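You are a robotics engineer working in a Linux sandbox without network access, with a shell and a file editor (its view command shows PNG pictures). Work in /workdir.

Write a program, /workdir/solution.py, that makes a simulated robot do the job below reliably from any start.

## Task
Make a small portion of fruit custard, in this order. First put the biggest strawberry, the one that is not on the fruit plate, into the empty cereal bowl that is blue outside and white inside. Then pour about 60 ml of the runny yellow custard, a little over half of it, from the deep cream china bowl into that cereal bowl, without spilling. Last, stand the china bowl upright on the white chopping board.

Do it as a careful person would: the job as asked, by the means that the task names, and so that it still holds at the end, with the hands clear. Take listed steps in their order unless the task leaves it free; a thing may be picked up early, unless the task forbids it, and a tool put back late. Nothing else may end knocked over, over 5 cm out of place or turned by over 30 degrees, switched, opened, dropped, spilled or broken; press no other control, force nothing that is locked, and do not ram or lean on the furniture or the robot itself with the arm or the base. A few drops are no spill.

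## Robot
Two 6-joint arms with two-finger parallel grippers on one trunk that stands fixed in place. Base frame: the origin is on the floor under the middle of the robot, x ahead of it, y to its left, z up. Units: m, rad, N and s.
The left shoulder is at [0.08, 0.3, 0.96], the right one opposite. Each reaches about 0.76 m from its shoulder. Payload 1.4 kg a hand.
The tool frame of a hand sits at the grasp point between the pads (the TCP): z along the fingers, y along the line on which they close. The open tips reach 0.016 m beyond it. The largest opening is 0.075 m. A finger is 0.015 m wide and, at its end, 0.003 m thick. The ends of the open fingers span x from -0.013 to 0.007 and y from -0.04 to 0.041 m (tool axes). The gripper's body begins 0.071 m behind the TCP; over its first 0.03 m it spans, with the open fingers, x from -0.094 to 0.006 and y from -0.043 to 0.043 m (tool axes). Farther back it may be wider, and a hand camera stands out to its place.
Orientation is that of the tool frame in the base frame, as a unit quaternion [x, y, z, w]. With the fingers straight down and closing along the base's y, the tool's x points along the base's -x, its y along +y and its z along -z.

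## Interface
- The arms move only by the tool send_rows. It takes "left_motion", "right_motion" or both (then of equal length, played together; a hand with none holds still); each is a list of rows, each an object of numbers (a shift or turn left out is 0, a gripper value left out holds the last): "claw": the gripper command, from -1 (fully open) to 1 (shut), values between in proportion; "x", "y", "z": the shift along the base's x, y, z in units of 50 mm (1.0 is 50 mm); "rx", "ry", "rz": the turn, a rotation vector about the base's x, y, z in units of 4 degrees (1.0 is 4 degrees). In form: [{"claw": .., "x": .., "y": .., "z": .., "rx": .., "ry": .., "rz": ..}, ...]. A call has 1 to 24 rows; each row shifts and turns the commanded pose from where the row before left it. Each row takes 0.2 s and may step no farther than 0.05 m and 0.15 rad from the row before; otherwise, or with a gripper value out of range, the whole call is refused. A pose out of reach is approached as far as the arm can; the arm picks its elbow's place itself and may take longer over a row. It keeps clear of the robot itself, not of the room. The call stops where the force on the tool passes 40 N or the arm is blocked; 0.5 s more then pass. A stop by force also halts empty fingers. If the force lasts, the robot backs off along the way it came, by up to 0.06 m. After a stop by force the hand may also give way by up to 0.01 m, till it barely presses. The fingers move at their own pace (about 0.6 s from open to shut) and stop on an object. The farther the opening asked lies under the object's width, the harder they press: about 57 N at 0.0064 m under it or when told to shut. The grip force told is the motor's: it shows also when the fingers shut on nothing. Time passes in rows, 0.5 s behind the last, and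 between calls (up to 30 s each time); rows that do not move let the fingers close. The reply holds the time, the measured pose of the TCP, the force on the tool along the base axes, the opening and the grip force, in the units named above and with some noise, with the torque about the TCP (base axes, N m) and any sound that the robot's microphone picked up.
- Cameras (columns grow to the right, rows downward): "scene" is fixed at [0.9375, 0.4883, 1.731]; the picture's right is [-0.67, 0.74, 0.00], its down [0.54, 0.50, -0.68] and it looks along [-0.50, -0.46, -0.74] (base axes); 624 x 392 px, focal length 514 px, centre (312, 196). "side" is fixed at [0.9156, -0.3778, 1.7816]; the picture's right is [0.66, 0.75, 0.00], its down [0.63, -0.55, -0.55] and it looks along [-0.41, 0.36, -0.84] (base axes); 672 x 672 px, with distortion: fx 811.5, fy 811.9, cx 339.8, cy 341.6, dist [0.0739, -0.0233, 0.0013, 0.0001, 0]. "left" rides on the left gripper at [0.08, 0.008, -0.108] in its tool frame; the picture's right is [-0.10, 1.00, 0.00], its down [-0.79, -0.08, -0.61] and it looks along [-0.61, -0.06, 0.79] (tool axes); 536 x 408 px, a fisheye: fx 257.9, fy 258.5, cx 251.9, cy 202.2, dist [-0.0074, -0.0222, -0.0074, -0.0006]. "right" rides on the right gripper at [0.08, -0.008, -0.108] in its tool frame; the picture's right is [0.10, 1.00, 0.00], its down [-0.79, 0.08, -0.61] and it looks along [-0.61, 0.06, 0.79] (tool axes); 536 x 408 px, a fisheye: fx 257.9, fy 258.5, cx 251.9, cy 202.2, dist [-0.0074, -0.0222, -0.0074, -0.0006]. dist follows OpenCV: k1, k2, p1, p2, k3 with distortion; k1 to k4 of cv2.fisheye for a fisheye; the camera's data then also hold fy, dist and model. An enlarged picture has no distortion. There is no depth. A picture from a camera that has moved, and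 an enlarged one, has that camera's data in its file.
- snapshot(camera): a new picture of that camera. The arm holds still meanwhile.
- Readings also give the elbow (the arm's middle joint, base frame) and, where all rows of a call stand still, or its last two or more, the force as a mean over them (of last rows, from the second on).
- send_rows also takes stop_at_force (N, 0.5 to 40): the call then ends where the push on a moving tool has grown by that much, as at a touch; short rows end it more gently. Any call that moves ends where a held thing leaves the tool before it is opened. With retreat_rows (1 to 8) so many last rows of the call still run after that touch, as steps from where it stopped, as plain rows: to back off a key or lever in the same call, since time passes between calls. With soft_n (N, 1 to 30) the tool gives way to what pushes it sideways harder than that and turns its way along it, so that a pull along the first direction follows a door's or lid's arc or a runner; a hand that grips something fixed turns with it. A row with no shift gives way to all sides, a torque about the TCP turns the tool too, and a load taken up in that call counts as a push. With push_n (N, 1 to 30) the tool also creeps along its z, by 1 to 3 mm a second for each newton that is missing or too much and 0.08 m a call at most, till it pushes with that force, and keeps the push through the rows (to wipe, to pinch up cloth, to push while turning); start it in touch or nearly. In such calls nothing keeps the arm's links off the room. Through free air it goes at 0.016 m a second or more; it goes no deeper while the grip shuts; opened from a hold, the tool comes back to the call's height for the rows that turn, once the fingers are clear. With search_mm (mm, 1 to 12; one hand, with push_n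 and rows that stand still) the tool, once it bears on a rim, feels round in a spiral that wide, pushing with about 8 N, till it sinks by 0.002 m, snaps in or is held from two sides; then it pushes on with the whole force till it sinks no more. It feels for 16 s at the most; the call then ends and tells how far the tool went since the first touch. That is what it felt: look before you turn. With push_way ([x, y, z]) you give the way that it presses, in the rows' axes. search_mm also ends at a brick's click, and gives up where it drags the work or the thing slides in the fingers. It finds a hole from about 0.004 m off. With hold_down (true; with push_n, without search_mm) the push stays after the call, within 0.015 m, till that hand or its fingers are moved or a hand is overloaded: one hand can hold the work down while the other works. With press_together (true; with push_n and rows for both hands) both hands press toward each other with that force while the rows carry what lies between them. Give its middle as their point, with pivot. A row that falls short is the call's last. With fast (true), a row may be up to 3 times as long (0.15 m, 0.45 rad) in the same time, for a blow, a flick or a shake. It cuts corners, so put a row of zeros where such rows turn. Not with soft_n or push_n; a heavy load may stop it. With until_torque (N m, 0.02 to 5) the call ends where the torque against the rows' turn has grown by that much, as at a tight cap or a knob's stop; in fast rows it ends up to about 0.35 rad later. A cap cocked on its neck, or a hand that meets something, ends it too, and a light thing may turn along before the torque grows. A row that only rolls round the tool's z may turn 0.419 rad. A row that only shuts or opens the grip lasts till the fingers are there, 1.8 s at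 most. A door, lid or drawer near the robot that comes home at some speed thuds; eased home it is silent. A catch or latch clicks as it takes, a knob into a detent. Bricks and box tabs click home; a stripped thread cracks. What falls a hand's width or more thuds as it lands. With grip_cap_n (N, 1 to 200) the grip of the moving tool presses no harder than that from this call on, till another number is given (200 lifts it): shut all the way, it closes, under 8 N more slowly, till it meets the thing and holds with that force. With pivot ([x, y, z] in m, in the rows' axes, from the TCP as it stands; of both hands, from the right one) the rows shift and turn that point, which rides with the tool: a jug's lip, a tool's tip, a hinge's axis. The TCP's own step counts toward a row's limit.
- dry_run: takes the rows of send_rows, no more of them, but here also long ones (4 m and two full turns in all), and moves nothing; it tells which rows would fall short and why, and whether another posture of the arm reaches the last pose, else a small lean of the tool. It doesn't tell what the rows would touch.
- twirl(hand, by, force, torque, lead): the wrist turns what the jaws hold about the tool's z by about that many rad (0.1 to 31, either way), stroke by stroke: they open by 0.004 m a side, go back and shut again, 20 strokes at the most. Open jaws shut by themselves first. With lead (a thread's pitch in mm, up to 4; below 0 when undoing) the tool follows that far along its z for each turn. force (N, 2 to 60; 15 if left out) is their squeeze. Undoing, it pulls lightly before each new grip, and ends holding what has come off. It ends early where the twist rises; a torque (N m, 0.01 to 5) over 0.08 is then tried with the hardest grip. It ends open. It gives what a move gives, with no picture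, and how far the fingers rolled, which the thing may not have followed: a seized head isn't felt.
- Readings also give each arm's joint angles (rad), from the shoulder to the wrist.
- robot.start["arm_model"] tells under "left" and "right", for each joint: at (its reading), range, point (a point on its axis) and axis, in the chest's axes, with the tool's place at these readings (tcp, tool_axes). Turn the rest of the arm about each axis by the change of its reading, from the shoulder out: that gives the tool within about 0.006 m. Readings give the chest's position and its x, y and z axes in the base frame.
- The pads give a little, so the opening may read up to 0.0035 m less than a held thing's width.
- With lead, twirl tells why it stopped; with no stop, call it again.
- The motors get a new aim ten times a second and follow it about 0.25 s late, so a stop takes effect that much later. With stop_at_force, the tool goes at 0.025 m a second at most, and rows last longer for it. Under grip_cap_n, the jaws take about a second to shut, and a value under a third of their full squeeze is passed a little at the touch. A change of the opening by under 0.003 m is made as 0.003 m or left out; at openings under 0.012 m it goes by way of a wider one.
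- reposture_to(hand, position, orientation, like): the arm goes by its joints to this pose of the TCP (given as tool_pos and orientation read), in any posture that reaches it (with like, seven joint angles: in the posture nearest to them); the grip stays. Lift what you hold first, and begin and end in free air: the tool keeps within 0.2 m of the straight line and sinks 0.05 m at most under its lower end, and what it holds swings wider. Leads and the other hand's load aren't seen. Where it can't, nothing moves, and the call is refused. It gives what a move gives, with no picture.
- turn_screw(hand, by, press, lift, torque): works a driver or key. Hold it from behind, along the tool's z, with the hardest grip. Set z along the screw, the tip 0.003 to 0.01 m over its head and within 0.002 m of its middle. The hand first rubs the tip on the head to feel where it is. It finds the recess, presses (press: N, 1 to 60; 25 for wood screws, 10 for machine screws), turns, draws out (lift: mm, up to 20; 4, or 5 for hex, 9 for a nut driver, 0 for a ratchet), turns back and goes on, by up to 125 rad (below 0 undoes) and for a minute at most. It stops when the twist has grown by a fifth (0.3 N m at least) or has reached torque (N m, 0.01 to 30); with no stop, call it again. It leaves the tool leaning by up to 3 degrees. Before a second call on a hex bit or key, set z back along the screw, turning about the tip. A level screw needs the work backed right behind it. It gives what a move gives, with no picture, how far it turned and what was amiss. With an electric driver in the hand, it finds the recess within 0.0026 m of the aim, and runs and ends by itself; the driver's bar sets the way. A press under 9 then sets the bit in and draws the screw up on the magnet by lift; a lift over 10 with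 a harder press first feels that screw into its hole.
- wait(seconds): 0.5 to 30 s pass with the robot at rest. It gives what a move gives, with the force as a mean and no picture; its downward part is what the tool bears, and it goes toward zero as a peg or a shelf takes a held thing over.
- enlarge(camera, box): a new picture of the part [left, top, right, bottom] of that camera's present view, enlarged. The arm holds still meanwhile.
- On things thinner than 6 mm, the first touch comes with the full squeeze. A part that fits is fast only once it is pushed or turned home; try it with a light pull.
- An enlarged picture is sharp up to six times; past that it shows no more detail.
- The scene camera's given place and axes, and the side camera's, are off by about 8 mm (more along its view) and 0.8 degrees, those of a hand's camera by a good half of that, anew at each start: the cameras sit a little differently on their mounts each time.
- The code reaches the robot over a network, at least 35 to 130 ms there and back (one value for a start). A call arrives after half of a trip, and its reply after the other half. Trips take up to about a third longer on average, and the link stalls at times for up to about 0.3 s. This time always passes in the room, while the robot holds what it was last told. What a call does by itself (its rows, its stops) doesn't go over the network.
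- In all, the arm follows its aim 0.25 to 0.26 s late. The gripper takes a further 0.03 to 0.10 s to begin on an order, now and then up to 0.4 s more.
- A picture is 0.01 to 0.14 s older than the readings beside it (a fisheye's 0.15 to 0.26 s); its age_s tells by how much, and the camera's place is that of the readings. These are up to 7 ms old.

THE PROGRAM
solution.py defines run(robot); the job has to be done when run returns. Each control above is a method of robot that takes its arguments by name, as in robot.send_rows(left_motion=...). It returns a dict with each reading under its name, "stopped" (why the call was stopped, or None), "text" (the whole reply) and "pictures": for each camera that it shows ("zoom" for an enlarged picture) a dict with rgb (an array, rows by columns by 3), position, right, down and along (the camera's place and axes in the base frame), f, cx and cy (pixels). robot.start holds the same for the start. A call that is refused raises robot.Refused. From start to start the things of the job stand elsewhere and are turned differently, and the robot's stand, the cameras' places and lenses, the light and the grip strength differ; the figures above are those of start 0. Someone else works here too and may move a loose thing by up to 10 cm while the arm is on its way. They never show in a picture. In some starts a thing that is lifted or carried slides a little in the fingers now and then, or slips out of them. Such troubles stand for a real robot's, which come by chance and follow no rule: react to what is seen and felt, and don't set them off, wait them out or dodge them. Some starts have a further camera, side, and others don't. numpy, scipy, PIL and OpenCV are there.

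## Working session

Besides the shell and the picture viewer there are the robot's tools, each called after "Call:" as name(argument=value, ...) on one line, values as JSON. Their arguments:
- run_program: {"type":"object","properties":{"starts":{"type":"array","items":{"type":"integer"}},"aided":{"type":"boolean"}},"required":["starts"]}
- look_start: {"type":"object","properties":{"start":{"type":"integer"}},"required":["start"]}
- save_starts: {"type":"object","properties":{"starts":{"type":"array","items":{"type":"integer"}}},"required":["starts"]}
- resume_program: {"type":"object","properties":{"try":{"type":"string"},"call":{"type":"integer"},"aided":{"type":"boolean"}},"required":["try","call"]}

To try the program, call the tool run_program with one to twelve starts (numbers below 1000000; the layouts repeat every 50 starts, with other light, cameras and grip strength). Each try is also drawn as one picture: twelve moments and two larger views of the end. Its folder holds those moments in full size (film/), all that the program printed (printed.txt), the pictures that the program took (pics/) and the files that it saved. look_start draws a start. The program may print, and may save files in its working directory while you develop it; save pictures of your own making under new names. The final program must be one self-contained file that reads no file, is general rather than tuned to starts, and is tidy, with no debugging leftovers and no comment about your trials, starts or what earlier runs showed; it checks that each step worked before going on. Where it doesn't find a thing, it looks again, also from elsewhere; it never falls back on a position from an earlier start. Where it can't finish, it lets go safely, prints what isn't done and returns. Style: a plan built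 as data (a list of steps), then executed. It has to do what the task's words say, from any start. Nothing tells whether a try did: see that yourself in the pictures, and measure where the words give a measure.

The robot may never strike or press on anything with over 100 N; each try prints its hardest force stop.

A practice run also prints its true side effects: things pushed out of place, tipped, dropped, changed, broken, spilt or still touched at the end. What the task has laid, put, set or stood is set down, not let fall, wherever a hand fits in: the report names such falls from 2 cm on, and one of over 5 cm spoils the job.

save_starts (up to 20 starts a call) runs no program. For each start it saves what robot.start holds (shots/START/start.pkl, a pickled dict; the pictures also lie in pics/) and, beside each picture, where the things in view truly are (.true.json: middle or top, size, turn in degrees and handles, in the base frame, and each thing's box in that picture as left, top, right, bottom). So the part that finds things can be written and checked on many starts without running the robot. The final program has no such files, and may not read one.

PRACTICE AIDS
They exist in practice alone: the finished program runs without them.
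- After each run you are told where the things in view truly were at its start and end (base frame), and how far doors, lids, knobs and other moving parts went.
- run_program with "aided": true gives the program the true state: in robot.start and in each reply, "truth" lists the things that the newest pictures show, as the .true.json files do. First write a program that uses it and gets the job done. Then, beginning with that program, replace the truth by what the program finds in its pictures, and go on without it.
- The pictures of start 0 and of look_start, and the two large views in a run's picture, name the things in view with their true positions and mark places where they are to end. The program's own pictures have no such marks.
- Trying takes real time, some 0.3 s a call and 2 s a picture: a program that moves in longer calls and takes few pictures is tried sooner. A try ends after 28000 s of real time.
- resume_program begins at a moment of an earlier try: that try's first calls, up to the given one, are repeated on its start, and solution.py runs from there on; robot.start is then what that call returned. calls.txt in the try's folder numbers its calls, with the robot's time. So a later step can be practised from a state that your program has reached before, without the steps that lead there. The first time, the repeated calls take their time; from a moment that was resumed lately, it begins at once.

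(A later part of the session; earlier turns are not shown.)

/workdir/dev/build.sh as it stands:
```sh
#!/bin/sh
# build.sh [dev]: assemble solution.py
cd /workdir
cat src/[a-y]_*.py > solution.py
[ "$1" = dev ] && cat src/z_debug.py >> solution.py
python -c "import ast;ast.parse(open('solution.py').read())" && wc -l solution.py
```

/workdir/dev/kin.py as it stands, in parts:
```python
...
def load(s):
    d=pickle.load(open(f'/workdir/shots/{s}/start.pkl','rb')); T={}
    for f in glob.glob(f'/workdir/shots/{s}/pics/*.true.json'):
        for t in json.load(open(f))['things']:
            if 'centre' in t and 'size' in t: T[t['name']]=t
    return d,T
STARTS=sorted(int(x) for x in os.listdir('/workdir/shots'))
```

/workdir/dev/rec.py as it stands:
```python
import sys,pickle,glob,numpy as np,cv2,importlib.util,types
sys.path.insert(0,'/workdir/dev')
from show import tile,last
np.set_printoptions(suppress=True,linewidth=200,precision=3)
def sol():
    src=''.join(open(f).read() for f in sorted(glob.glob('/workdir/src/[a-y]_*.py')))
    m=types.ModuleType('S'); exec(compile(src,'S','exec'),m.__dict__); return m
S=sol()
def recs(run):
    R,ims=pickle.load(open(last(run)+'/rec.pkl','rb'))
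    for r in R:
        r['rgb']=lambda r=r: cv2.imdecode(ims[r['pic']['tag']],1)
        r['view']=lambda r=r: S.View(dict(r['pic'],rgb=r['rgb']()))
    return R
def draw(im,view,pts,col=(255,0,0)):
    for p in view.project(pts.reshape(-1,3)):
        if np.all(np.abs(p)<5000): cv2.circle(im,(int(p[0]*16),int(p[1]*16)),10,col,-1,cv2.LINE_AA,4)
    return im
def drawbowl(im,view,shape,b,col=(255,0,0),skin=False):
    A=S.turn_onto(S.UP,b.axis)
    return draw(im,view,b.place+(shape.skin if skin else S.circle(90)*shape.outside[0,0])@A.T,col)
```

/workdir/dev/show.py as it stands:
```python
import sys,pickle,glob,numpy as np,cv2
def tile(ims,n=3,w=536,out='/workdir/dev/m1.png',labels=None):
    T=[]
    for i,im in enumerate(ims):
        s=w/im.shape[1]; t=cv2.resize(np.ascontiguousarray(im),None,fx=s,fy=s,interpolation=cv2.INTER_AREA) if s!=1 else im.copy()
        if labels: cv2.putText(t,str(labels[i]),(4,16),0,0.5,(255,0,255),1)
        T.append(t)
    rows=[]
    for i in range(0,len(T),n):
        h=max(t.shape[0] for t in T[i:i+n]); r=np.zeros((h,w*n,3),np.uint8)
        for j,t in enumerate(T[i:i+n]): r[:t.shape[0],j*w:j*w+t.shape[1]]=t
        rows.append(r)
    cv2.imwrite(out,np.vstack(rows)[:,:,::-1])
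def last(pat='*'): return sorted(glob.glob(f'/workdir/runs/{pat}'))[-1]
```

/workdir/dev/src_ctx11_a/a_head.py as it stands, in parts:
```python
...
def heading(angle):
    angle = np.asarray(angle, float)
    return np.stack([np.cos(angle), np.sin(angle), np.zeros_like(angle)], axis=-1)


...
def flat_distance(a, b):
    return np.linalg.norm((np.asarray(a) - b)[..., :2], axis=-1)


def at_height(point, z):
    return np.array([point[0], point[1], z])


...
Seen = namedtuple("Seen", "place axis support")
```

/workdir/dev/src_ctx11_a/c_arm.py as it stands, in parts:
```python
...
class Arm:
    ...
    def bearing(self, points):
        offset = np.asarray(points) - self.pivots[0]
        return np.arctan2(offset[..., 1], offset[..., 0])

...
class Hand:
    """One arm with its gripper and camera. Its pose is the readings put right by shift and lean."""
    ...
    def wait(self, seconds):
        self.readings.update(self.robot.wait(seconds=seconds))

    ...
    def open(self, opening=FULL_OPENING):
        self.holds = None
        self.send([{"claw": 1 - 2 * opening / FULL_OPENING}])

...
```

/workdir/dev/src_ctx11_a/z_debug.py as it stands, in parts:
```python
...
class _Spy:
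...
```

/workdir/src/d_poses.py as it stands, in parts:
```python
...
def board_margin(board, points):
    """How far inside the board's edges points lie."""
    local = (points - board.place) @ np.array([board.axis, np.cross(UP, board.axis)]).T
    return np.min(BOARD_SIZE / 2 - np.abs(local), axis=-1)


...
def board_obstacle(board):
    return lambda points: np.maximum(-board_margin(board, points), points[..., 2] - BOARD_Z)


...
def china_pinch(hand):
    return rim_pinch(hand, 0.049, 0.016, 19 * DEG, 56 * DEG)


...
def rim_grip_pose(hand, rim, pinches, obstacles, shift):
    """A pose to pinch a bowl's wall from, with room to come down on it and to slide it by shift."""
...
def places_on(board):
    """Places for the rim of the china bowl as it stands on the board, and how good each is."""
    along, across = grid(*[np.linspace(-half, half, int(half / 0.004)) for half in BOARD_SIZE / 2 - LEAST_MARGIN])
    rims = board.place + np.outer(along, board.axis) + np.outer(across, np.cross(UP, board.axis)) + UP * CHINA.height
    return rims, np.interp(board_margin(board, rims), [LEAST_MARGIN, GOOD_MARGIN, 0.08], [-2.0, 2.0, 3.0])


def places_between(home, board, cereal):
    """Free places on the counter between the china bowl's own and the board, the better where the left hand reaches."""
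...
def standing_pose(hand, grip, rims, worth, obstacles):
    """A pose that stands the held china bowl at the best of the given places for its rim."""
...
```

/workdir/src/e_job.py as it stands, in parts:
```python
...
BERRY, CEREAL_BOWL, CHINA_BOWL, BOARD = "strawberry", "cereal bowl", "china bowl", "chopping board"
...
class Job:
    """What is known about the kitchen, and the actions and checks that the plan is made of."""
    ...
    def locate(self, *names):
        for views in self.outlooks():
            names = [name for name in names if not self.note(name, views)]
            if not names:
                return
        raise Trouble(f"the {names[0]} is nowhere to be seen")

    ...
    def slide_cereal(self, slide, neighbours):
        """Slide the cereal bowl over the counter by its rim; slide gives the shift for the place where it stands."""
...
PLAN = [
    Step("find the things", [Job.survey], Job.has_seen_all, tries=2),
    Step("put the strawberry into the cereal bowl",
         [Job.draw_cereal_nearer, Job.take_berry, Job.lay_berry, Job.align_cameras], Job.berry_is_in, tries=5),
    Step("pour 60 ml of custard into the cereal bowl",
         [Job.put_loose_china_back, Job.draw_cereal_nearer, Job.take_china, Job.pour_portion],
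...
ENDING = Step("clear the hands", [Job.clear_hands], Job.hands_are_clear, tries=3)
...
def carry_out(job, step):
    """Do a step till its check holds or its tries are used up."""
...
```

```bash
cd /workdir && grep -E "shut|X " runs/067_start64931/log.txt | cut -c1-150; grep -n -E "MOVED" runs/038_start671326/log.txt runs/034_start671326/log.txt | head; cat > solution.py <<'E'
def run(robot):
    r=robot.snapshot(camera='scene')
    print(robot.start.get('right_tool_pos'),[(t['name'],t['centre'],t['yaw']) for t in r['truth'] if any(k in t['name'] for k in('cereal','big st'))])
E
sed -n 1,3p runs/058_start23902/calls.txt
```

```text
 207.3   shut (calls 16-16) right at [512.7 -205.6 957.6] width 0.0094 force 51.3
runs/038_start671326/log.txt:25:  17.5    MOVED cereal bowl [-3.0 5.0 5.0] call 16 send_rows hand [0.6614, -0.0587, 0.9506]
runs/038_start671326/log.txt:27:  20.0    MOVED cereal bowl [-25.0 -15.0 0.0] call 17 send_rows hand [0.6356, -0.0724, 0.9494]
runs/038_start671326/log.txt:28:  21.2    MOVED cereal bowl [-7.0 -4.0 0.0] call 18 send_rows hand [0.6273, -0.0751, 0.9493]
runs/038_start671326/log.txt:31:  23.0    MOVED cereal bowl [2.0 6.0 -5.0] call 19 send_rows hand [0.6285, -0.0753, 0.9498]
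runs/038_start671326/log.txt:42:  34.7    MOVED cereal bowl [9.0 -57.0 0.0] call 27 send_rows hand [0.5592, -0.0437, 1.0043]
runs/038_start671326/log.txt:44:  35.5    MOVED cereal bowl [4.0 -19.0 0.0] call 28 send_rows hand [0.5631, -0.0417, 1.004]
runs/038_start671326/log.txt:78:  68.0    MOVED big straw [-18.0 10.0 -6.0] call 58 send_rows hand [0.6914, -0.0719, 0.9295]
runs/038_start671326/log.txt:109: 103.5    MOVED china [-4.0 0.0 0.0] call 85 send_rows hand [0.5411, -0.23, 0.9324]
runs/038_start671326/log.txt:242: 262.2    MOVED china [-4.0 2.0 2.0] call 223 send_rows hand [0.5458, 0.1305, 0.9469]
runs/034_start671326/log.txt:23:  17.8    MOVED cereal bowl [-6.0 3.0 5.0] call 15 send_rows hand [0.6615, -0.0594, 0.9474]
1 0.1 s snapshot
2 0.2 s snapshot
3 4.1 s send_rows
```

Call:
resume_program(try="058_start23902", call=30, aided=true)

```text
start 23902: the program ran to its end; ended at 36 s after 1 calls; force stops 0; side effects: none; picture: runs/068_start23902/film.png
truly, at the start (base frame, m): big strawberry middle [0.556, -0.012, 0.918], turned 117.0 degrees; cereal bowl middle [0.707, -0.028, 0.934], turned -98.0 degrees; deep china bowl middle [0.557, -0.237, 0.926], turned -50.0 degrees; chopping board top [0.615, 0.234, 0.912], turned -81.0 degrees; chopping board middle [0.615, 0.234, 0.906], turned -81.0 degrees; top counter drawer middle [0.732, -0.25, 0.771], slid to 0.0 (shut 0.0, open 0.475); spoon middle [0.782, -0.315, 0.909], turned 85.0 degrees; baking cupboard door middle [0.534, 0.363, 0.506], turned to 0.0 degrees (shut 0.0, open 108.0); second counter drawer middle [0.732, -0.25, 0.629], slid to 0.0 (shut 0.0, open 0.475)
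truly, at the end (base frame, m): big strawberry middle [0.556, -0.012, 0.918], turned 117.0 degrees; cereal bowl middle [0.675, -0.037, 0.934], turned -99.0 degrees; deep china bowl middle [0.557, -0.237, 0.926], turned -50.0 degrees; chopping board top [0.615, 0.234, 0.912], turned -81.0 degrees; chopping board middle [0.615, 0.234, 0.906], turned -81.0 degrees; baking cupboard door middle [0.534, 0.363, 0.506], turned to 0.0 degrees (shut 0.0, open 108.0); spoon middle [0.782, -0.315, 0.909], turned 85.0 degrees
truly, parts that move: top counter drawer slides from 0 (shut) to 475 (open) mm: 0 at the start, 0 to 0 on the way, 0 at the end; baking cupboard door turns from 0 (shut) to 108 (open) degrees: 0 at the start, 0 to 0 on the way, 0 at the end; second counter drawer slides from 0 (shut) to 475 (open) mm: 0 at the start, 0 to 0 on the way, 0 at the end
[0.3667, -0.2979, 1.031] [('big strawberry', [0.556, -0.012, 0.918], 117.0), ('cereal bowl', [0.675, -0.037, 0.934], -99.0)]
```

Call:
resume_program(try="058_start23902", call=31, aided=true)

```text
start 23902: the program ran to its end; ended at 39 s after 1 calls; force stops 0; side effects: none; picture: runs/069_start23902/film.png
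truly, at the start (base frame, m): big strawberry middle [0.556, -0.012, 0.918], turned 117.0 degrees; cereal bowl middle [0.707, -0.028, 0.934], turned -98.0 degrees; deep china bowl middle [0.557, -0.237, 0.926], turned -50.0 degrees; chopping board top [0.615, 0.234, 0.912], turned -81.0 degrees; chopping board middle [0.615, 0.234, 0.906], turned -81.0 degrees; top counter drawer middle [0.732, -0.25, 0.771], slid to 0.0 (shut 0.0, open 0.475); spoon middle [0.782, -0.315, 0.909], turned 85.0 degrees; baking cupboard door middle [0.534, 0.363, 0.506], turned to 0.0 degrees (shut 0.0, open 108.0); second counter drawer middle [0.732, -0.25, 0.629], slid to 0.0 (shut 0.0, open 0.475)
truly, at the end (base frame, m): big strawberry middle [0.556, -0.012, 0.918], turned 117.0 degrees; cereal bowl middle [0.675, -0.037, 0.934], turned -99.0 degrees; deep china bowl middle [0.557, -0.237, 0.926], turned -50.0 degrees; chopping board top [0.615, 0.234, 0.912], turned -81.0 degrees; chopping board middle [0.615, 0.234, 0.906], turned -81.0 degrees; spoon middle [0.782, -0.315, 0.909], turned 85.0 degrees; glass sugar bowl middle [0.87, -0.188, 0.926], turned -90.0 degrees; top counter drawer middle [0.732, -0.25, 0.771], slid to 0.0 (shut 0.0, open 0.475); smoked glass bowl middle [0.939, -0.058, 0.926], turned -90.0 degrees; baking cupboard door middle [0.534, 0.363, 0.506], turned to 0.0 degrees (shut 0.0, open 108.0); saffron box lid middle [0.947, -0.149, 0.93], turned -92.0 degrees; milk bottle middle [0.938, 0.168, 1.021], turned -24.0 degrees; lid middle [0.938, 0.168, 1.139], turned -24.0 degrees
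truly, parts that move: top counter drawer slides from 0 (shut) to 475 (open) mm: 0 at the start, 0 to 0 on the way, 0 at the end; baking cupboard door turns from 0 (shut) to 108 (open) degrees: 0 at the start, 0 to 0 on the way, 0 at the end; second counter drawer slides from 0 (shut) to 475 (open) mm: 0 at the start, 0 to 0 on the way, 0 at the end
[0.5485, -0.0098, 1.0304] [('big strawberry', [0.556, -0.012, 0.918], 117.0), ('cereal bowl', [0.675, -0.037, 0.934], -99.0)]
```

```bash
cd /workdir && sh dev/build.sh dev && cat >> solution.py <<'E'

def run(robot):
    import pickle
    d = pickle.load(open('/workdir/shots/64931/start.pkl', 'rb'))
    class R:
        start = d; Refused = robot.Refused
        def __getattr__(s, n): return getattr(robot, n)
    job = Job(_Spy(R())); job.right.readings.update(robot.wait(seconds=0.5)); _S['job'] = job
    job.custard = 48
    job.locate(BOARD, CEREAL_BOWL, CHINA_BOWL)
    job.cereal_home = job.seen[CEREAL_BOWL].place
    job.slide_cereal(lambda rim: np.array([-0.034, -0.015, 0]), (CHINA_BOWL, BOARD))
    print(carry_out(job, ENDING))
E
```

```text
1687 solution.py
```

Call:
resume_program(try="041_start64931", call=160)

```text
start 64931: the program ran to its end; ended at 222 s after 29 calls; force stops 0; side effects: cereal bowl was pushed out of place; picture: runs/070_start64931/film.png
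truly, at the start (base frame, m): big strawberry middle [0.413, -0.089, 0.918], turned 123.0 degrees; cereal bowl middle [0.537, -0.063, 0.934], turned -85.0 degrees; deep china bowl middle [0.454, -0.324, 0.926], turned 24.0 degrees; chopping board top [0.438, 0.228, 0.912], turned -78.0 degrees; top counter drawer middle [0.582, -0.25, 0.771], slid to 0.0 (shut 0.0, open 0.475); chopping board middle [0.438, 0.228, 0.906], turned -78.0 degrees; spoon middle [0.632, -0.315, 0.909], turned 85.0 degrees; second counter drawer middle [0.582, -0.25, 0.629], slid to 0.0 (shut 0.0, open 0.475); glass sugar bowl middle [0.72, -0.188, 0.926], turned -90.0 degrees
truly, at the end (base frame, m): big strawberry middle [0.51, -0.144, 0.926], turned 149.0 degrees; cereal bowl middle [0.495, -0.147, 0.934], turned -88.0 degrees; deep china bowl middle [0.468, 0.174, 0.938], turned 65.0 degrees; chopping board top [0.438, 0.228, 0.912], turned -78.0 degrees; spoon middle [0.632, -0.315, 0.909], turned 85.0 degrees; top counter drawer middle [0.582, -0.25, 0.771], slid to 0.0 (shut 0.0, open 0.475)
truly, parts that move: top counter drawer slides from 0 (shut) to 475 (open) mm: 0 at the start, 0 to 0 on the way, 0 at the end; second counter drawer slides from 0 (shut) to 475 (open) mm: 0 at the start, 0 to 0 on the way, 0 at the end
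True
```

```bash
cd /workdir
sh dev/build.sh dev && cat > dev/t86.py <<'E'
from rec import *
from kin import load,STARTS
from multiprocessing import Pool
class R:
    def __init__(s,d): s.start=d
def one(s):
    d,T=load(s); h=S.Hand(R(d),'right',dict(d)); l=S.Hand(R(d),'left',dict(d)); P=lambda n,z: S.at_height(T[n]['centre'],z)
    cer,chi=P('cereal bowl',S.CEREAL_Z),P('deep china bowl',S.CHINA_Z); sh=S.SHOULDERS; B=S.bowl_obstacle
    g=S.china_pinch(h); R_=S.flat_distance(cer,sh[1])
    if R_>S.EASY_REACH: cer=cer-min(R_-S.EASY_REACH+0.025,S.MOST_DRAW)*S.heading(h.arm.bearing(cer))
    o='%2d'%s
    for mv in [(0,0),(0.05,0),(0.09,0),(0,0.05),(0,0.1),(0.07,0.07)]:
        board=S.Seen(P('chopping board',S.BOARD_Z)+[*mv,0],S.heading(T['chopping board']['yaw']*S.DEG),1)
        cb=[B(S.CEREAL,cer),S.board_obstacle(board)]
        def stand(h):
            g=S.china_pinch(h); p,A=S.standing_pose(h,g,*S.places_on(board),cb); return p+A@g.place
        try: c=stand(h); m=S.board_margin(board,c); o+=' | %2.0f'%(1000*m)
        except S.Trouble:
            m=0
            try: p,A=S.standing_pose(h,g,*S.places_between(chi,board,cer),cb); c=p+A@g.place; o+=' | relay'
            except S.Trouble: o+=' | NORELAY'; continue
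        if m<0.05:
            try:
                assert S.flat_distance(c,sh[0])<0.67
                S.rim_grip_pose(l,c,[S.china_pinch(l)],cb,np.zeros(3)); o+=' L%2.0f'%(1000*S.board_margin(board,stand(l)))
            except (S.Trouble,AssertionError): o+=' LFAIL'
    return o
if __name__=='__main__':
    for o in Pool(2).map(one,[int(a) for a in sys.argv[1:]] or STARTS): print(o)
E
cd dev && time python3 t86.py
```

```text
1687 solution.py
 0 | 55 | relay L82 | relay L82 | relay L82 | relay L81 | relay L82
 1 | 81 | 81 | 81 | 81 | 81 | 81
 2 | 72 | 47 L82 | relay L82 | 47 L82 | relay L81 | relay L82
 3 | 81 | 72 | 55 | 64 | 38 L81 | relay L81
 4 | 81 | 81 | 81 | 81 | 81 | 72
 5 | 81 | 81 | 72 | 81 | 64 | 55
 6 | 47 L81 | relay L81 | relay L81 | relay L81 | relay L81 | relay L81
 7 | 81 | 81 | 81 | 81 | 81 | 72
 8 | 81 | 81 | 81 | 81 | 81 | 64
 9 | 55 | 38 L82 | relay L82 | 38 L81 | relay L81 | relay L81
10 | 81 | 81 | 82 | 81 | 81 | 81
11 | 64 | 38 L82 | relay LFAIL | 38 L81 | relay L81 | relay L81
12 | 81 | 81 | 72 | 81 | 64 | 55
13 | 81 | 72 | 47 L82 | 72 | 47 L81 | relay L82
14 | 81 | 81 | 81 | 81 | 81 | 72
15 | 64 | 47 L81 | relay L81 | 38 L81 | relay L81 | relay LFAIL
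16 | 81 | 81 | 64 | 81 | 55 | 38 L82
17 | 81 | 81 | 81 | 81 | 81 | 81
18 | 72 | 55 | relay L81 | 47 L81 | relay L81 | relay L81
19 | 81 | 81 | 64 | 81 | 55 | 47 L81
20 | 72 | 47 L82 | relay LFAIL | 47 L82 | relay L81 | relay L82
21 | 81 | 81 | 81 | 81 | 72 | 64
22 | 81 | 81 | 82 | 81 | 81 | 81
23 | 81 | 64 | 47 L81 | 64 | relay L81 | relay L81
24 | 81 | 81 | 64 | 81 | 47 L81 | 38 L81
25 | 72 | 47 L81 | relay L81 | 38 L81 | relay L81 | relay L81
26 | 55 | relay L81 | relay L81 | relay L81 | relay L81 | relay L81
27 | 81 | 81 | 81 | 81 | 81 | 81
28 | 81 | 81 | 72 | 81 | 55 | 47 L81
29 | 81 | 81 | 82 | 81 | 81 | 81
30 | 81 | 81 | 82 | 81 | 81 | 81
31 | 81 | 81 | 81 | 81 | 81 | 81
33 | 81 | 81 | 81 | 81 | 72 | 64
34 | 81 | 81 | 72 | 81 | 55 | 47 L81
35 | 81 | 81 | 81 | 81 | 81 | 64
36 | 81 | 81 | 81 | 81 | 81 | 72
37 | 64 | 47 L81 | relay L81 | 38 L81 | relay L81 | relay L81
38 | 72 | 55 | relay L82 | 47 L81 | relay L81 | relay L81
39 | 81 | 72 | 55 | 72 | 47 L81 | relay L81
100 | 55 | relay L82 | relay L82 | relay L82 | relay L81 | relay L82
151 | 81 | 81 | 81 | 81 | 81 | 81
202 | 72 | 47 L82 | relay L82 | 47 L82 | relay L81 | relay L82
224 | 81 | 81 | 64 | 81 | 47 L81 | 38 L81
253 | 81 | 72 | 55 | 64 | 38 L81 | relay L81
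304 | 81 | 81 | 81 | 81 | 81 | 72
355 | 81 | 81 | 72 | 81 | 64 | 55
406 | 47 L81 | relay L81 | relay L81 | relay L81 | relay L81 | relay L81
457 | 81 | 81 | 81 | 81 | 81 | 72
508 | 81 | 81 | 81 | 81 | 81 | 64
559 | 55 | 38 L82 | relay L82 | 38 L81 | relay L81 | relay L81
610 | 81 | 81 | 82 | 81 | 81 | 81
661 | 64 | 38 L82 | relay LFAIL | 38 L81 | relay L81 | relay L81
712 | 81 | 81 | 72 | 81 | 64 | 55
763 | 81 | 72 | 47 L82 | 72 | 47 L81 | relay L81
814 | 81 | 81 | 81 | 81 | 81 | 72
865 | 64 | 47 L81 | relay L81 | 38 L81 | relay L81 | relay LFAIL
916 | 81 | 81 | 64 | 81 | 55 | 38 L81
967 | 81 | 81 | 81 | 81 | 81 | 81
1018 | 72 | 55 | relay L81 | 47 L81 | relay L81 | relay L81
1069 | 81 | 81 | 64 | 81 | 55 | 47 L81
1120 | 72 | 47 L82 | relay LFAIL | 47 L82 | relay L81 | relay L82
1171 | 81 | 81 | 81 | 81 | 72 | 64
1222 | 81 | 81 | 82 | 81 | 81 | 81
1273 | 81 | 64 | 47 L81 | 64 | relay L81 | relay L81
1324 | 81 | 81 | 64 | 81 | 47 L81 | 38 L81
1375 | 72 | 47 L81 | relay L81 | 38 L81 | relay L81 | relay L81
1426 | 55 | relay L81 | relay L81 | relay L81 | relay L81 | relay L81
1477 | 81 | 81 | 81 | 81 | 81 | 81
1528 | 81 | 81 | 72 | 81 | 55 | 47 L81
1579 | 81 | 81 | 82 | 81 | 81 | 81
1630 | 81 | 81 | 82 | 81 | 81 | 81
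1681 | 81 | 81 | 81 | 81 | 81 | 81
1733 | 81 | 81 | 81 | 81 | 72 | 64
1784 | 81 | 81 | 72 | 81 | 55 | 47 L81
1835 | 81 | 81 | 81 | 81 | 81 | 64
1886 | 81 | 81 | 81 | 81 | 81 | 72
1937 | 64 | 47 L81 | relay L81 | 38 L81 | relay L81 | relay L81
1988 | 72 | 55 | relay L82 | 47 L81 | relay L81 | relay L81
2039 | 81 | 72 | 55 | 72 | 47 L81 | relay L81
23902 | 72 | 47 L82 | relay L82 | 47 L82 | relay L81 | relay L82
64931 | 81 | 81 | 81 | 81 | 81 | 81
70000 | 55 | relay L82 | relay L82 | relay L82 | relay L81 | relay L82
71020 | 72 | 47 L82 | relay LFAIL | 47 L82 | relay L81 | relay L82
80510 | 81 | 81 | 82 | 81 | 81 | 81
81530 | 81 | 81 | 82 | 81 | 81 | 81
170051 | 81 | 81 | 81 | 81 | 81 | 81
171071 | 81 | 81 | 81 | 81 | 72 | 64
180561 | 64 | 38 L82 | relay LFAIL | 38 L81 | relay L81 | relay L81
181581 | 81 | 81 | 81 | 81 | 81 | 81
270102 | 72 | 47 L82 | relay L82 | 47 L82 | relay L81 | relay L82
271122 | 81 | 81 | 82 | 81 | 81 | 81
280612 | 81 | 81 | 72 | 81 | 64 | 55
281633 | 81 | 81 | 81 | 81 | 72 | 64
370153 | 81 | 72 | 55 | 64 | 38 L81 | relay L81
371173 | 81 | 64 | 47 L81 | 64 | relay L81 | relay L81
380663 | 81 | 72 | 47 L82 | 72 | 47 L81 | relay L81
381684 | 81 | 81 | 72 | 81 | 55 | 47 L81
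470204 | 81 | 81 | 81 | 81 | 81 | 72
471224 | 81 | 81 | 64 | 81 | 47 L81 | 38 L81
480714 | 81 | 81 | 81 | 81 | 81 | 72
481735 | 81 | 81 | 81 | 81 | 81 | 64
570255 | 81 | 81 | 72 | 81 | 64 | 55
571275 | 72 | 47 L81 | relay L81 | 38 L81 | relay L81 | relay L81
580765 | 64 | 47 L81 | relay L81 | 38 L81 | relay L81 | relay LFAIL
581786 | 81 | 81 | 81 | 81 | 81 | 72
670306 | 47 L81 | relay L81 | relay L81 | relay L81 | relay L81 | relay L81
671326 | 55 | relay L81 | relay L81 | relay L81 | relay L81 | relay L81
680816 | 81 | 81 | 64 | 81 | 55 | 38 L82
681837 | 64 | 47 L81 | relay L81 | 38 L81 | relay L81 | relay L81
770357 | 81 | 81 | 81 | 81 | 81 | 72
771377 | 81 | 81 | 81 | 81 | 81 | 81
780867 | 81 | 81 | 81 | 81 | 81 | 81
781888 | 72 | 55 | relay L82 | 47 L81 | relay L81 | relay L81
870408 | 81 | 81 | 81 | 81 | 81 | 64
871428 | 81 | 81 | 72 | 81 | 55 | 47 L81
880918 | 72 | 55 | relay L81 | 47 L81 | relay L81 | relay L81
881939 | 81 | 72 | 55 | 72 | 47 L81 | relay L81
970459 | 55 | 38 L82 | relay L82 | 38 L81 | relay L81 | relay L81
971479 | 81 | 81 | 82 | 81 | 81 | 81
980969 | 81 | 81 | 64 | 81 | 55 | 47 L81
981961 | 64 | 38 L82 | relay LFAIL | 38 L81 | relay L81 | relay L81
real	3m3.360s
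user	5m38.297s
sys	0m5.478s
```

Call:
run_program(starts=[671326,670306,70000,970459,571275,94251,300676,834072,587227,121486,465350,980180])

```text
start 671326: the program ran to its end; ended at 345 s after 285 calls; force stops 0; side effects: none; picture: runs/071_start671326/film.png
truly, at the start (base frame, m): big strawberry middle [0.563, -0.026, 0.918], turned -87.0 degrees; cereal bowl middle [0.692, 0.005, 0.934], turned -90.0 degrees; deep china bowl middle [0.553, -0.18, 0.926], turned 116.0 degrees; chopping board top [0.619, 0.285, 0.912], turned -91.0 degrees; chopping board middle [0.619, 0.285, 0.906], turned -91.0 degrees; top counter drawer middle [0.732, -0.15, 0.771], slid to 0.0 (shut 0.0, open 0.475); spoon middle [0.782, -0.215, 0.909], turned 85.0 degrees; kitchen scale tare button middle [0.808, 0.389, 0.919], slid to -0.0 (shut 0.0, open 0.002); baking cupboard door middle [0.534, 0.463, 0.506], turned to 0.0 degrees (shut 0.0, open 108.0); second counter drawer middle [0.732, -0.15, 0.629], slid to 0.0 (shut 0.0, open 0.475)
truly, at the end (base frame, m): big strawberry middle [0.684, -0.024, 0.926], turned -85.0 degrees; cereal bowl middle [0.69, -0.025, 0.934], turned -94.0 degrees; deep china bowl middle [0.609, 0.207, 0.938], turned -180.0 degrees; chopping board top [0.619, 0.285, 0.912], turned -91.0 degrees; chopping board middle [0.619, 0.285, 0.906], turned -91.0 degrees
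truly, parts that move: top counter drawer slides from 0 (shut) to 475 (open) mm: 0 at the start, 0 to 0 on the way, 0 at the end; kitchen scale tare button slides from 0 (shut) to 2 (open) mm: -0 at the start, -0 to -0 on the way, -0 at the end; baking cupboard door turns from 0 (shut) to 108 (open) degrees: 0 at the start, 0 to 0 on the way, 0 at the end; second counter drawer slides from 0 (shut) to 475 (open) mm: 0 at the start, 0 to 0 on the way, 0 at the end
Trouble while trying to stand the china bowl on the chopping board: the left arm was stopped: stopped in row 7 (left hand): the held thing left the tool; the commanded pose is now the measured one.
Done, with about 61 ml of custard poured.

start 670306: the program ran to its end; ended at 243 s after 201 calls; force stops 0; side effects: none; picture: runs/071_start670306/film.png
truly, at the start (base frame, m): big strawberry middle [0.463, 0.025, 0.918], turned 98.0 degrees; cereal bowl middle [0.662, -0.04, 0.934], turned -101.0 degrees; deep china bowl middle [0.581, -0.257, 0.926], turned 147.0 degrees; chopping board top [0.553, 0.35, 0.912], turned -178.0 degrees; chopping board middle [0.553, 0.35, 0.906], turned -178.0 degrees; top counter drawer middle [0.682, -0.2, 0.771], slid to 0.0 (shut 0.0, open 0.475); spoon middle [0.732, -0.265, 0.909], turned 85.0 degrees; second counter drawer middle [0.682, -0.2, 0.629], slid to 0.0 (shut 0.0, open 0.475); baking cupboard door middle [0.484, 0.413, 0.506], turned to 0.0 degrees (shut 0.0, open 108.0)
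truly, at the end (base frame, m): big strawberry middle [0.663, -0.045, 0.92], turned 126.0 degrees; cereal bowl middle [0.662, -0.04, 0.934], turned -101.0 degrees; deep china bowl middle [0.534, 0.314, 0.938], turned -153.0 degrees; chopping board top [0.553, 0.35, 0.912], turned -178.0 degrees; chopping board middle [0.553, 0.35, 0.906], turned -178.0 degrees; spoon middle [0.732, -0.265, 0.909], turned 85.0 degrees; top counter drawer middle [0.682, -0.2, 0.771], slid to 0.0 (shut 0.0, open 0.475)
truly, parts that move: top counter drawer slides from 0 (shut) to 475 (open) mm: 0 at the start, 0 to 0 on the way, 0 at the end; second counter drawer slides from 0 (shut) to 475 (open) mm: 0 at the start, 0 to 0 on the way, 0 at the end; baking cupboard door turns from 0 (shut) to 108 (open) degrees: 0 at the start, 0 to 0 on the way, 0 at the end; kitchen scale tare button slides from 0 (shut) to 2 (open) mm: -0 at the start, -0 to -0 on the way, -0 at the end
Done, with about 62 ml of custard poured.

start 70000: the program ran to its end; ended at 129 s after 97 calls; force stops 0; side effects: none; picture: runs/071_start70000/film.png
truly, at the start (base frame, m): big strawberry middle [0.505, -0.17, 0.918], turned -6.0 degrees; cereal bowl middle [0.646, -0.075, 0.934], turned 9.0 degrees; deep china bowl middle [0.555, -0.327, 0.926], turned -87.0 degrees; chopping board top [0.566, 0.301, 0.912], turned -70.0 degrees; chopping board middle [0.566, 0.301, 0.906], turned -70.0 degrees; top counter drawer middle [0.682, -0.25, 0.771], slid to 0.0 (shut 0.0, open 0.475); spoon middle [0.732, -0.315, 0.909], turned 85.0 degrees; second counter drawer middle [0.682, -0.25, 0.629], slid to 0.0 (shut 0.0, open 0.475); baking cupboard door middle [0.484, 0.363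, 0.506], turned to 0.0 degrees (shut 0.0, open 108.0); glass sugar bowl middle [0.82, -0.188, 0.926], turned -90.0 degrees
truly, at the end (base frame, m): big strawberry middle [0.643, -0.178, 0.92], turned -130.0 degrees; cereal bowl middle [0.631, -0.107, 0.934], turned -10.0 degrees; deep china bowl middle [0.555, -0.327, 0.926], turned -87.0 degrees; chopping board top [0.566, 0.301, 0.912], turned -70.0 degrees; chopping board middle [0.566, 0.301, 0.906], turned -70.0 degrees; spoon middle [0.732, -0.315, 0.909], turned 85.0 degrees; top counter drawer middle [0.682, -0.25, 0.771], slid to 0.0 (shut 0.0, open 0.475)
truly, parts that move: top counter drawer slides from 0 (shut) to 475 (open) mm: 0 at the start, 0 to 0 on the way, 0 at the end; second counter drawer slides from 0 (shut) to 475 (open) mm: 0 at the start, 0 to 0 on the way, 0 at the end; baking cupboard door turns from 0 (shut) to 108 (open) degrees: 0 at the start, 0 to 0 on the way, 0 at the end; kitchen scale tare button slides from 0 (shut) to 2 (open) mm: -0 at the start, -0 to -0 on the way, -0 at the end
Trouble while trying to put the strawberry into the cereal bowl: the right arm was stopped: stopped in row 5 (right hand): the held thing left the tool; the commanded pose is now the measured one.
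Trouble while trying to put the strawberry into the cereal bowl: the right hand cannot reach the strawberry.
Trouble while trying to put the strawberry into the cereal bowl: the right hand cannot reach the strawberry.
Trouble while trying to put the strawberry into the cereal bowl: the right hand cannot reach the strawberry.
Trouble while trying to put the strawberry into the cereal bowl: the right hand cannot reach the strawberry.
Not done: put the strawberry into the cereal bowl.
Not done: pour 60 ml of custard into the cereal bowl.
Not done: stand the china bowl on the chopping board.
Not done: leave the cereal bowl in its place.

start 970459: the program ran to its end; ended at 216 s after 177 calls; force stops 0; side effects: none; picture: runs/071_start970459/film.png
truly, at the start (base frame, m): big strawberry middle [0.514, -0.128, 0.918], turned 7.0 degrees; cereal bowl middle [0.691, -0.077, 0.934], turned 180.0 degrees; deep china bowl middle [0.625, -0.37, 0.926], turned -96.0 degrees; chopping board top [0.607, 0.276, 0.912], turned -89.0 degrees; chopping board middle [0.607, 0.276, 0.906], turned -89.0 degrees; top counter drawer middle [0.682, -0.3, 0.771], slid to 0.0 (shut 0.0, open 0.475); spoon middle [0.732, -0.365, 0.909], turned 85.0 degrees; kitchen scale tare button middle [0.758, 0.239, 0.919], slid to -0.0 (shut 0.0, open 0.002); second counter drawer middle [0.682, -0.3, 0.629], slid to 0.0 (shut 0.0, open 0.475); baking cupboard door middle [0.484, 0.313, 0.506], turned to 0.0 degrees (shut 0.0, open 108.0); glass sugar bowl middle [0.82, -0.238, 0.926], turned -90.0 degrees; kitchen scale middle [0.84, 0.3, 0.909], turned -86.0 degrees
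truly, at the end (base frame, m): big strawberry middle [0.698, -0.077, 0.927], turned -8.0 degrees; cereal bowl middle [0.688, -0.075, 0.934], turned 177.0 degrees; deep china bowl middle [0.594, 0.217, 0.938], turned -44.0 degrees; chopping board top [0.607, 0.276, 0.912], turned -89.0 degrees; chopping board middle [0.607, 0.276, 0.906], turned -89.0 degrees; spoon middle [0.732, -0.365, 0.909], turned 85.0 degrees; top counter drawer middle [0.682, -0.3, 0.771], slid to 0.0 (shut 0.0, open 0.475); kitchen scale tare button middle [0.758, 0.239, 0.919], slid to -0.0 (shut 0.0, open 0.002)
truly, parts that move: top counter drawer slides from 0 (shut) to 475 (open) mm: 0 at the start, 0 to 0 on the way, 0 at the end; kitchen scale tare button slides from 0 (shut) to 2 (open) mm: -0 at the start, -0 to -0 on the way, -0 at the end; second counter drawer slides from 0 (shut) to 475 (open) mm: 0 at the start, 0 to 0 on the way, 0 at the end; baking cupboard door turns from 0 (shut) to 108 (open) degrees: 0 at the start, 0 to 0 on the way, 0 at the end
Done, with about 59 ml of custard poured.

start 571275: the program ran to its end; ended at 236 s after 191 calls; force stops 0; side effects: none; picture: runs/071_start571275/film.png
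truly, at the start (base frame, m): big strawberry middle [0.58, -0.135, 0.918], turned 0.0 degrees; cereal bowl middle [0.689, 0.024, 0.934], turned -95.0 degrees; deep china bowl middle [0.436, -0.203, 0.926], turned 83.0 degrees; chopping board top [0.492, 0.361, 0.912], turned -106.0 degrees; chopping board middle [0.492, 0.361, 0.906], turned -106.0 degrees; top counter drawer middle [0.632, -0.2, 0.771], slid to 0.0 (shut 0.0, open 0.475); kitchen scale tare button middle [0.708, 0.339, 0.919], slid to -0.0 (shut 0.0, open 0.002); baking cupboard door middle [0.434, 0.413, 0.506], turned to 0.0 degrees (shut 0.0, open 108.0); spoon middle [0.682, -0.265, 0.909], turned 85.0 degrees
truly, at the end (base frame, m): big strawberry middle [0.684, 0.026, 0.928], turned 41.0 degrees; cereal bowl middle [0.661, 0.012, 0.934], turned -98.0 degrees; deep china bowl middle [0.427, 0.275, 0.938], turned 107.0 degrees; chopping board top [0.492, 0.361, 0.912], turned -106.0 degrees; chopping board middle [0.492, 0.361, 0.906], turned -106.0 degrees; kitchen scale tare button middle [0.708, 0.339, 0.919], slid to -0.0 (shut 0.0, open 0.002)
truly, parts that move: top counter drawer slides from 0 (shut) to 475 (open) mm: 0 at the start, 0 to 0 on the way, 0 at the end; kitchen scale tare button slides from 0 (shut) to 2 (open) mm: -0 at the start, -0 to -0 on the way, -0 at the end; baking cupboard door turns from 0 (shut) to 108 (open) degrees: 0 at the start, 0 to 0 on the way, 0 at the end; second counter drawer slides from 0 (shut) to 475 (open) mm: 0 at the start, 0 to 0 on the way, 0 at the end
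Done, with about 61 ml of custard poured.

start 94251: the program ran to its end; ended at 210 s after 162 calls; force stops 0; side effects: none; picture: runs/071_start94251/film.png
truly, at the start (base frame, m): big strawberry middle [0.46, -0.085, 0.918], turned -75.0 degrees; cereal bowl middle [0.623, -0.147, 0.934], turned 85.0 degrees; deep china bowl middle [0.572, -0.378, 0.926], turned 6.0 degrees; chopping board top [0.476, 0.165, 0.912], turned -81.0 degrees; chopping board middle [0.476, 0.165, 0.906], turned -81.0 degrees; top counter drawer middle [0.632, -0.3, 0.771], slid to 0.0 (shut 0.0, open 0.475); spoon middle [0.682, -0.365, 0.909], turned 85.0 degrees; baking cupboard door middle [0.434, 0.313, 0.506], turned to 0.0 degrees (shut 0.0, open 108.0); kitchen scale tare button middle [0.708, 0.239, 0.919], slid to -0.0 (shut 0.0, open 0.002); second counter drawer middle [0.632, -0.3, 0.629], slid to 0.0 (shut 0.0, open 0.475)
truly, at the end (base frame, m): big strawberry middle [0.643, -0.142, 0.926], turned -89.0 degrees; cereal bowl middle [0.623, -0.147, 0.934], turned 85.0 degrees; deep china bowl middle [0.518, 0.106, 0.938], turned 57.0 degrees; chopping board top [0.476, 0.165, 0.912], turned -81.0 degrees; chopping board middle [0.476, 0.165, 0.906], turned -81.0 degrees; spoon middle [0.682, -0.365, 0.909], turned 85.0 degrees; top counter drawer middle [0.632, -0.3, 0.771], slid to 0.0 (shut 0.0, open 0.475)
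truly, parts that move: top counter drawer slides from 0 (shut) to 475 (open) mm: 0 at the start, 0 to 0 on the way, 0 at the end; baking cupboard door turns from 0 (shut) to 108 (open) degrees: 0 at the start, 0 to 0 on the way, 0 at the end; kitchen scale tare button slides from 0 (shut) to 2 (open) mm: -0 at the start, -0 to -0 on the way, -0 at the end; second counter drawer slides from 0 (shut) to 475 (open) mm: 0 at the start, 0 to 0 on the way, 0 at the end
Done, with about 59 ml of custard poured.

start 300676: the program ran to its end; ended at 250 s after 226 calls; force stops 0; side effects: cereal bowl was pushed out of place; picture: runs/071_start300676/film.png
truly, at the start (base frame, m): big strawberry middle [0.563, -0.026, 0.918], turned -87.0 degrees; cereal bowl middle [0.692, 0.005, 0.934], turned -90.0 degrees; deep china bowl middle [0.553, -0.18, 0.926], turned 116.0 degrees; chopping board top [0.619, 0.285, 0.912], turned -91.0 degrees; chopping board middle [0.619, 0.285, 0.906], turned -91.0 degrees; top counter drawer middle [0.732, -0.15, 0.771], slid to 0.0 (shut 0.0, open 0.475); spoon middle [0.782, -0.215, 0.909], turned 85.0 degrees; kitchen scale tare button middle [0.808, 0.389, 0.919], slid to -0.0 (shut 0.0, open 0.002); baking cupboard door middle [0.534, 0.463, 0.506], turned to 0.0 degrees (shut 0.0, open 108.0); second counter drawer middle [0.732, -0.15, 0.629], slid to 0.0 (shut 0.0, open 0.475)
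truly, at the end (base frame, m): big strawberry middle [0.563, -0.031, 0.918], turned -89.0 degrees; cereal bowl middle [0.741, 0.034, 0.934], turned -88.0 degrees; deep china bowl middle [0.553, -0.18, 0.926], turned 116.0 degrees; chopping board top [0.619, 0.285, 0.912], turned -91.0 degrees; chopping board middle [0.619, 0.285, 0.906], turned -91.0 degrees
truly, parts that move: top counter drawer slides from 0 (shut) to 475 (open) mm: 0 at the start, 0 to 0 on the way, 0 at the end; kitchen scale tare button slides from 0 (shut) to 2 (open) mm: -0 at the start, -0 to -0 on the way, -0 at the end; baking cupboard door turns from 0 (shut) to 108 (open) degrees: 0 at the start, 0 to 0 on the way, 0 at the end; second counter drawer slides from 0 (shut) to 475 (open) mm: 0 at the start, 0 to 0 on the way, 0 at the end
Trouble while trying to put the strawberry into the cereal bowl: the cereal bowl does not stay where it is seen.
Trouble while trying to put the strawberry into the cereal bowl: the cereal bowl does not stay where it is seen.
Trouble while trying to put the strawberry into the cereal bowl: the cereal bowl does not stay where it is seen.
Trouble while trying to put the strawberry into the cereal bowl: the cereal bowl does not stay where it is seen.
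Trouble while trying to put the strawberry into the cereal bowl: the cereal bowl does not stay where it is seen.
Not done: put the strawberry into the cereal bowl.
Not done: pour 60 ml of custard into the cereal bowl.
Not done: stand the china bowl on the chopping board.
Not done: leave the cereal bowl in its place.

start 834072: the program ran to its end; ended at 273 s after 221 calls; force stops 0; side effects: none; picture: runs/071_start834072/film.png
truly, at the start (base frame, m): big strawberry middle [0.431, -0.16, 0.918], turned -71.0 degrees; cereal bowl middle [0.592, -0.095, 0.934], turned -90.0 degrees; deep china bowl middle [0.508, -0.285, 0.926], turned -131.0 degrees; chopping board top [0.497, 0.149, 0.912], turned 93.0 degrees; chopping board middle [0.497, 0.149, 0.906], turned 93.0 degrees; top counter drawer middle [0.632, -0.25, 0.771], slid to 0.0 (shut 0.0, open 0.475); spoon middle [0.682, -0.315, 0.909], turned 85.0 degrees; kitchen scale tare button middle [0.708, 0.289, 0.919], slid to -0.0 (shut 0.0, open 0.002); baking cupboard door middle [0.434, 0.363, 0.506], turned to 0.0 degrees (shut 0.0, open 108.0); second counter drawer middle [0.632, -0.25, 0.629], slid to 0.0 (shut 0.0, open 0.475)
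truly, at the end (base frame, m): big strawberry middle [0.613, -0.086, 0.927], turned -68.0 degrees; cereal bowl middle [0.592, -0.095, 0.934], turned -90.0 degrees; deep china bowl middle [0.533, 0.083, 0.938], turned -93.0 degrees; chopping board top [0.497, 0.149, 0.912], turned 93.0 degrees; chopping board middle [0.497, 0.149, 0.906], turned 93.0 degrees; spoon middle [0.682, -0.315, 0.909], turned 85.0 degrees; top counter drawer middle [0.632, -0.25, 0.771], slid to 0.0 (shut 0.0, open 0.475); kitchen scale tare button middle [0.708, 0.289, 0.919], slid to -0.0 (shut 0.0, open 0.002)
truly, parts that move: top counter drawer slides from 0 (shut) to 475 (open) mm: 0 at the start, 0 to 0 on the way, 0 at the end; kitchen scale tare button slides from 0 (shut) to 2 (open) mm: -0 at the start, -0 to -0 on the way, -0 at the end; baking cupboard door turns from 0 (shut) to 108 (open) degrees: 0 at the start, 0 to 0 on the way, 0 at the end; second counter drawer slides from 0 (shut) to 475 (open) mm: 0 at the start, 0 to 0 on the way, 0 at the end
Trouble while trying to pour 60 ml of custard into the cereal bowl: the china bowl has slid too far in the fingers.
Done, with about 61 ml of custard poured.

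start 587227: the program ran to its end; ended at 196 s after 152 calls; force stops 0; side effects: none; picture: runs/071_start587227/film.png
truly, at the start (base frame, m): big strawberry middle [0.432, -0.017, 0.918], turned -2.0 degrees; cereal bowl middle [0.592, -0.095, 0.934], turned -90.0 degrees; deep china bowl middle [0.523, -0.273, 0.926], turned 168.0 degrees; chopping board top [0.483, 0.206, 0.912], turned 99.0 degrees; chopping board middle [0.483, 0.206, 0.906], turned 99.0 degrees; top counter drawer middle [0.632, -0.25, 0.771], slid to 0.0 (shut 0.0, open 0.475); spoon middle [0.682, -0.315, 0.909], turned 85.0 degrees; kitchen scale tare button middle [0.708, 0.289, 0.919], slid to -0.0 (shut 0.0, open 0.002); baking cupboard door middle [0.434, 0.363, 0.506], turned to 0.0 degrees (shut 0.0, open 108.0); second counter drawer middle [0.632, -0.25, 0.629], slid to 0.0 (shut 0.0, open 0.475)
truly, at the end (base frame, m): big strawberry middle [0.602, -0.088, 0.926], turned -17.0 degrees; cereal bowl middle [0.592, -0.095, 0.934], turned -90.0 degrees; deep china bowl middle [0.517, 0.15, 0.938], turned -147.0 degrees; chopping board top [0.483, 0.206, 0.912], turned 99.0 degrees; chopping board middle [0.483, 0.206, 0.906], turned 99.0 degrees; spoon middle [0.682, -0.315, 0.909], turned 85.0 degrees; kitchen scale tare button middle [0.708, 0.289, 0.919], slid to -0.0 (shut 0.0, open 0.002); top counter drawer middle [0.632, -0.25, 0.771], slid to 0.0 (shut 0.0, open 0.475)
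truly, parts that move: top counter drawer slides from 0 (shut) to 475 (open) mm: 0 at the start, 0 to 0 on the way, 0 at the end; kitchen scale tare button slides from 0 (shut) to 2 (open) mm: -0 at the start, -0 to -0 on the way, -0 at the end; baking cupboard door turns from 0 (shut) to 108 (open) degrees: 0 at the start, 0 to 0 on the way, 0 at the end; second counter drawer slides from 0 (shut) to 475 (open) mm: 0 at the start, 0 to 0 on the way, 0 at the end
Done, with about 59 ml of custard poured.

start 121486: the program ran to its end; ended at 202 s after 159 calls; force stops 0; side effects: none; picture: runs/071_start121486/film.png
truly, at the start (base frame, m): big strawberry middle [0.466, -0.074, 0.918], turned -64.0 degrees; cereal bowl middle [0.592, -0.095, 0.934], turned -90.0 degrees; deep china bowl middle [0.472, -0.258, 0.926], turned 155.0 degrees; chopping board top [0.528, 0.182, 0.912], turned -87.0 degrees; chopping board middle [0.528, 0.182, 0.906], turned -87.0 degrees; top counter drawer middle [0.632, -0.25, 0.771], slid to 0.0 (shut 0.0, open 0.475); spoon middle [0.682, -0.315, 0.909], turned 85.0 degrees; kitchen scale tare button middle [0.708, 0.289, 0.919], slid to -0.0 (shut 0.0, open 0.002); baking cupboard door middle [0.434, 0.363, 0.506], turned to 0.0 degrees (shut 0.0, open 108.0); second counter drawer middle [0.632, -0.25, 0.629], slid to 0.0 (shut 0.0, open 0.475)
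truly, at the end (base frame, m): big strawberry middle [0.609, -0.084, 0.926], turned -51.0 degrees; cereal bowl middle [0.592, -0.095, 0.934], turned -90.0 degrees; deep china bowl middle [0.555, 0.123, 0.938], turned -168.0 degrees; chopping board top [0.528, 0.182, 0.912], turned -87.0 degrees; chopping board middle [0.528, 0.182, 0.906], turned -87.0 degrees; spoon middle [0.682, -0.315, 0.909], turned 85.0 degrees; top counter drawer middle [0.632, -0.25, 0.771], slid to 0.0 (shut 0.0, open 0.475); kitchen scale tare button middle [0.708, 0.289, 0.919], slid to -0.0 (shut 0.0, open 0.002)
truly, parts that move: top counter drawer slides from 0 (shut) to 475 (open) mm: 0 at the start, 0 to 0 on the way, 0 at the end; kitchen scale tare button slides from 0 (shut) to 2 (open) mm: -0 at the start, -0 to -0 on the way, -0 at the end; baking cupboard door turns from 0 (shut) to 108 (open) degrees: 0 at the start, 0 to 0 on the way, 0 at the end; second counter drawer slides from 0 (shut) to 475 (open) mm: 0 at the start, 0 to 0 on the way, 0 at the end
Done, with about 59 ml of custard poured.

start 465350: the program ran to its end; ended at 213 s after 164 calls; force stops 0; side effects: none; picture: runs/071_start465350/film.png
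truly, at the start (base frame, m): big strawberry middle [0.505, -0.17, 0.918], turned -6.0 degrees; cereal bowl middle [0.646, -0.075, 0.934], turned 9.0 degrees; deep china bowl middle [0.555, -0.327, 0.926], turned -87.0 degrees; chopping board top [0.566, 0.301, 0.912], turned -70.0 degrees; chopping board middle [0.566, 0.301, 0.906], turned -70.0 degrees; top counter drawer middle [0.682, -0.25, 0.771], slid to 0.0 (shut 0.0, open 0.475); spoon middle [0.732, -0.315, 0.909], turned 85.0 degrees; second counter drawer middle [0.682, -0.25, 0.629], slid to 0.0 (shut 0.0, open 0.475); baking cupboard door middle [0.484, 0.363, 0.506], turned to 0.0 degrees (shut 0.0, open 108.0); glass sugar bowl middle [0.82, -0.188, 0.926], turned -90.0 degrees
truly, at the end (base frame, m): big strawberry middle [0.665, -0.074, 0.927], turned -36.0 degrees; cereal bowl middle [0.646, -0.075, 0.934], turned 9.0 degrees; deep china bowl middle [0.568, 0.23, 0.938], turned -29.0 degrees; chopping board top [0.566, 0.301, 0.912], turned -70.0 degrees; chopping board middle [0.566, 0.301, 0.906], turned -70.0 degrees; spoon middle [0.732, -0.315, 0.909], turned 85.0 degrees; top counter drawer middle [0.682, -0.25, 0.771], slid to 0.0 (shut 0.0, open 0.475)
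truly, parts that move: top counter drawer slides from 0 (shut) to 475 (open) mm: 0 at the start, 0 to 0 on the way, 0 at the end; second counter drawer slides from 0 (shut) to 475 (open) mm: 0 at the start, 0 to 0 on the way, 0 at the end; baking cupboard door turns from 0 (shut) to 108 (open) degrees: 0 at the start, 0 to 0 on the way, 0 at the end; kitchen scale tare button slides from 0 (shut) to 2 (open) mm: -0 at the start, -0 to -0 on the way, -0 at the end
Done, with about 57 ml of custard poured.

start 980180: the program ran to its end; ended at 205 s after 160 calls; force stops 0; side effects: none; picture: runs/071_start980180/film.png
truly, at the start (base frame, m): big strawberry middle [0.434, -0.055, 0.918], turned -169.0 degrees; cereal bowl middle [0.586, -0.104, 0.934], turned 166.0 degrees; deep china bowl middle [0.556, -0.391, 0.926], turned 130.0 degrees; chopping board top [0.516, 0.156, 0.912], turned 91.0 degrees; chopping board middle [0.516, 0.156, 0.906], turned 91.0 degrees; top counter drawer middle [0.632, -0.3, 0.771], slid to 0.0 (shut 0.0, open 0.475); spoon middle [0.682, -0.365, 0.909], turned 85.0 degrees; baking cupboard door middle [0.434, 0.313, 0.506], turned to 0.0 degrees (shut 0.0, open 108.0); kitchen scale tare button middle [0.708, 0.239, 0.919], slid to -0.0 (shut 0.0, open 0.002); second counter drawer middle [0.632, -0.3, 0.629], slid to 0.0 (shut 0.0, open 0.475)
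truly, at the end (base frame, m): big strawberry middle [0.596, -0.106, 0.926], turned 178.0 degrees; cereal bowl middle [0.586, -0.104, 0.934], turned 166.0 degrees; deep china bowl middle [0.543, 0.086, 0.938], turned 171.0 degrees; chopping board top [0.516, 0.156, 0.912], turned 91.0 degrees; chopping board middle [0.516, 0.156, 0.906], turned 91.0 degrees; spoon middle [0.682, -0.365, 0.909], turned 85.0 degrees; top counter drawer middle [0.632, -0.3, 0.771], slid to 0.0 (shut 0.0, open 0.475)
truly, parts that move: top counter drawer slides from 0 (shut) to 475 (open) mm: 0 at the start, 0 to 0 on the way, 0 at the end; baking cupboard door turns from 0 (shut) to 108 (open) degrees: 0 at the start, 0 to 0 on the way, 0 at the end; kitchen scale tare button slides from 0 (shut) to 2 (open) mm: -0 at the start, -0 to -0 on the way, -0 at the end; second counter drawer slides from 0 (shut) to 475 (open) mm: 0 at the start, 0 to 0 on the way, 0 at the end
Trouble while trying to pour 60 ml of custard into the cereal bowl: the grip on the china bowl gives way.
Done, with about 59 ml of custard poured.
```

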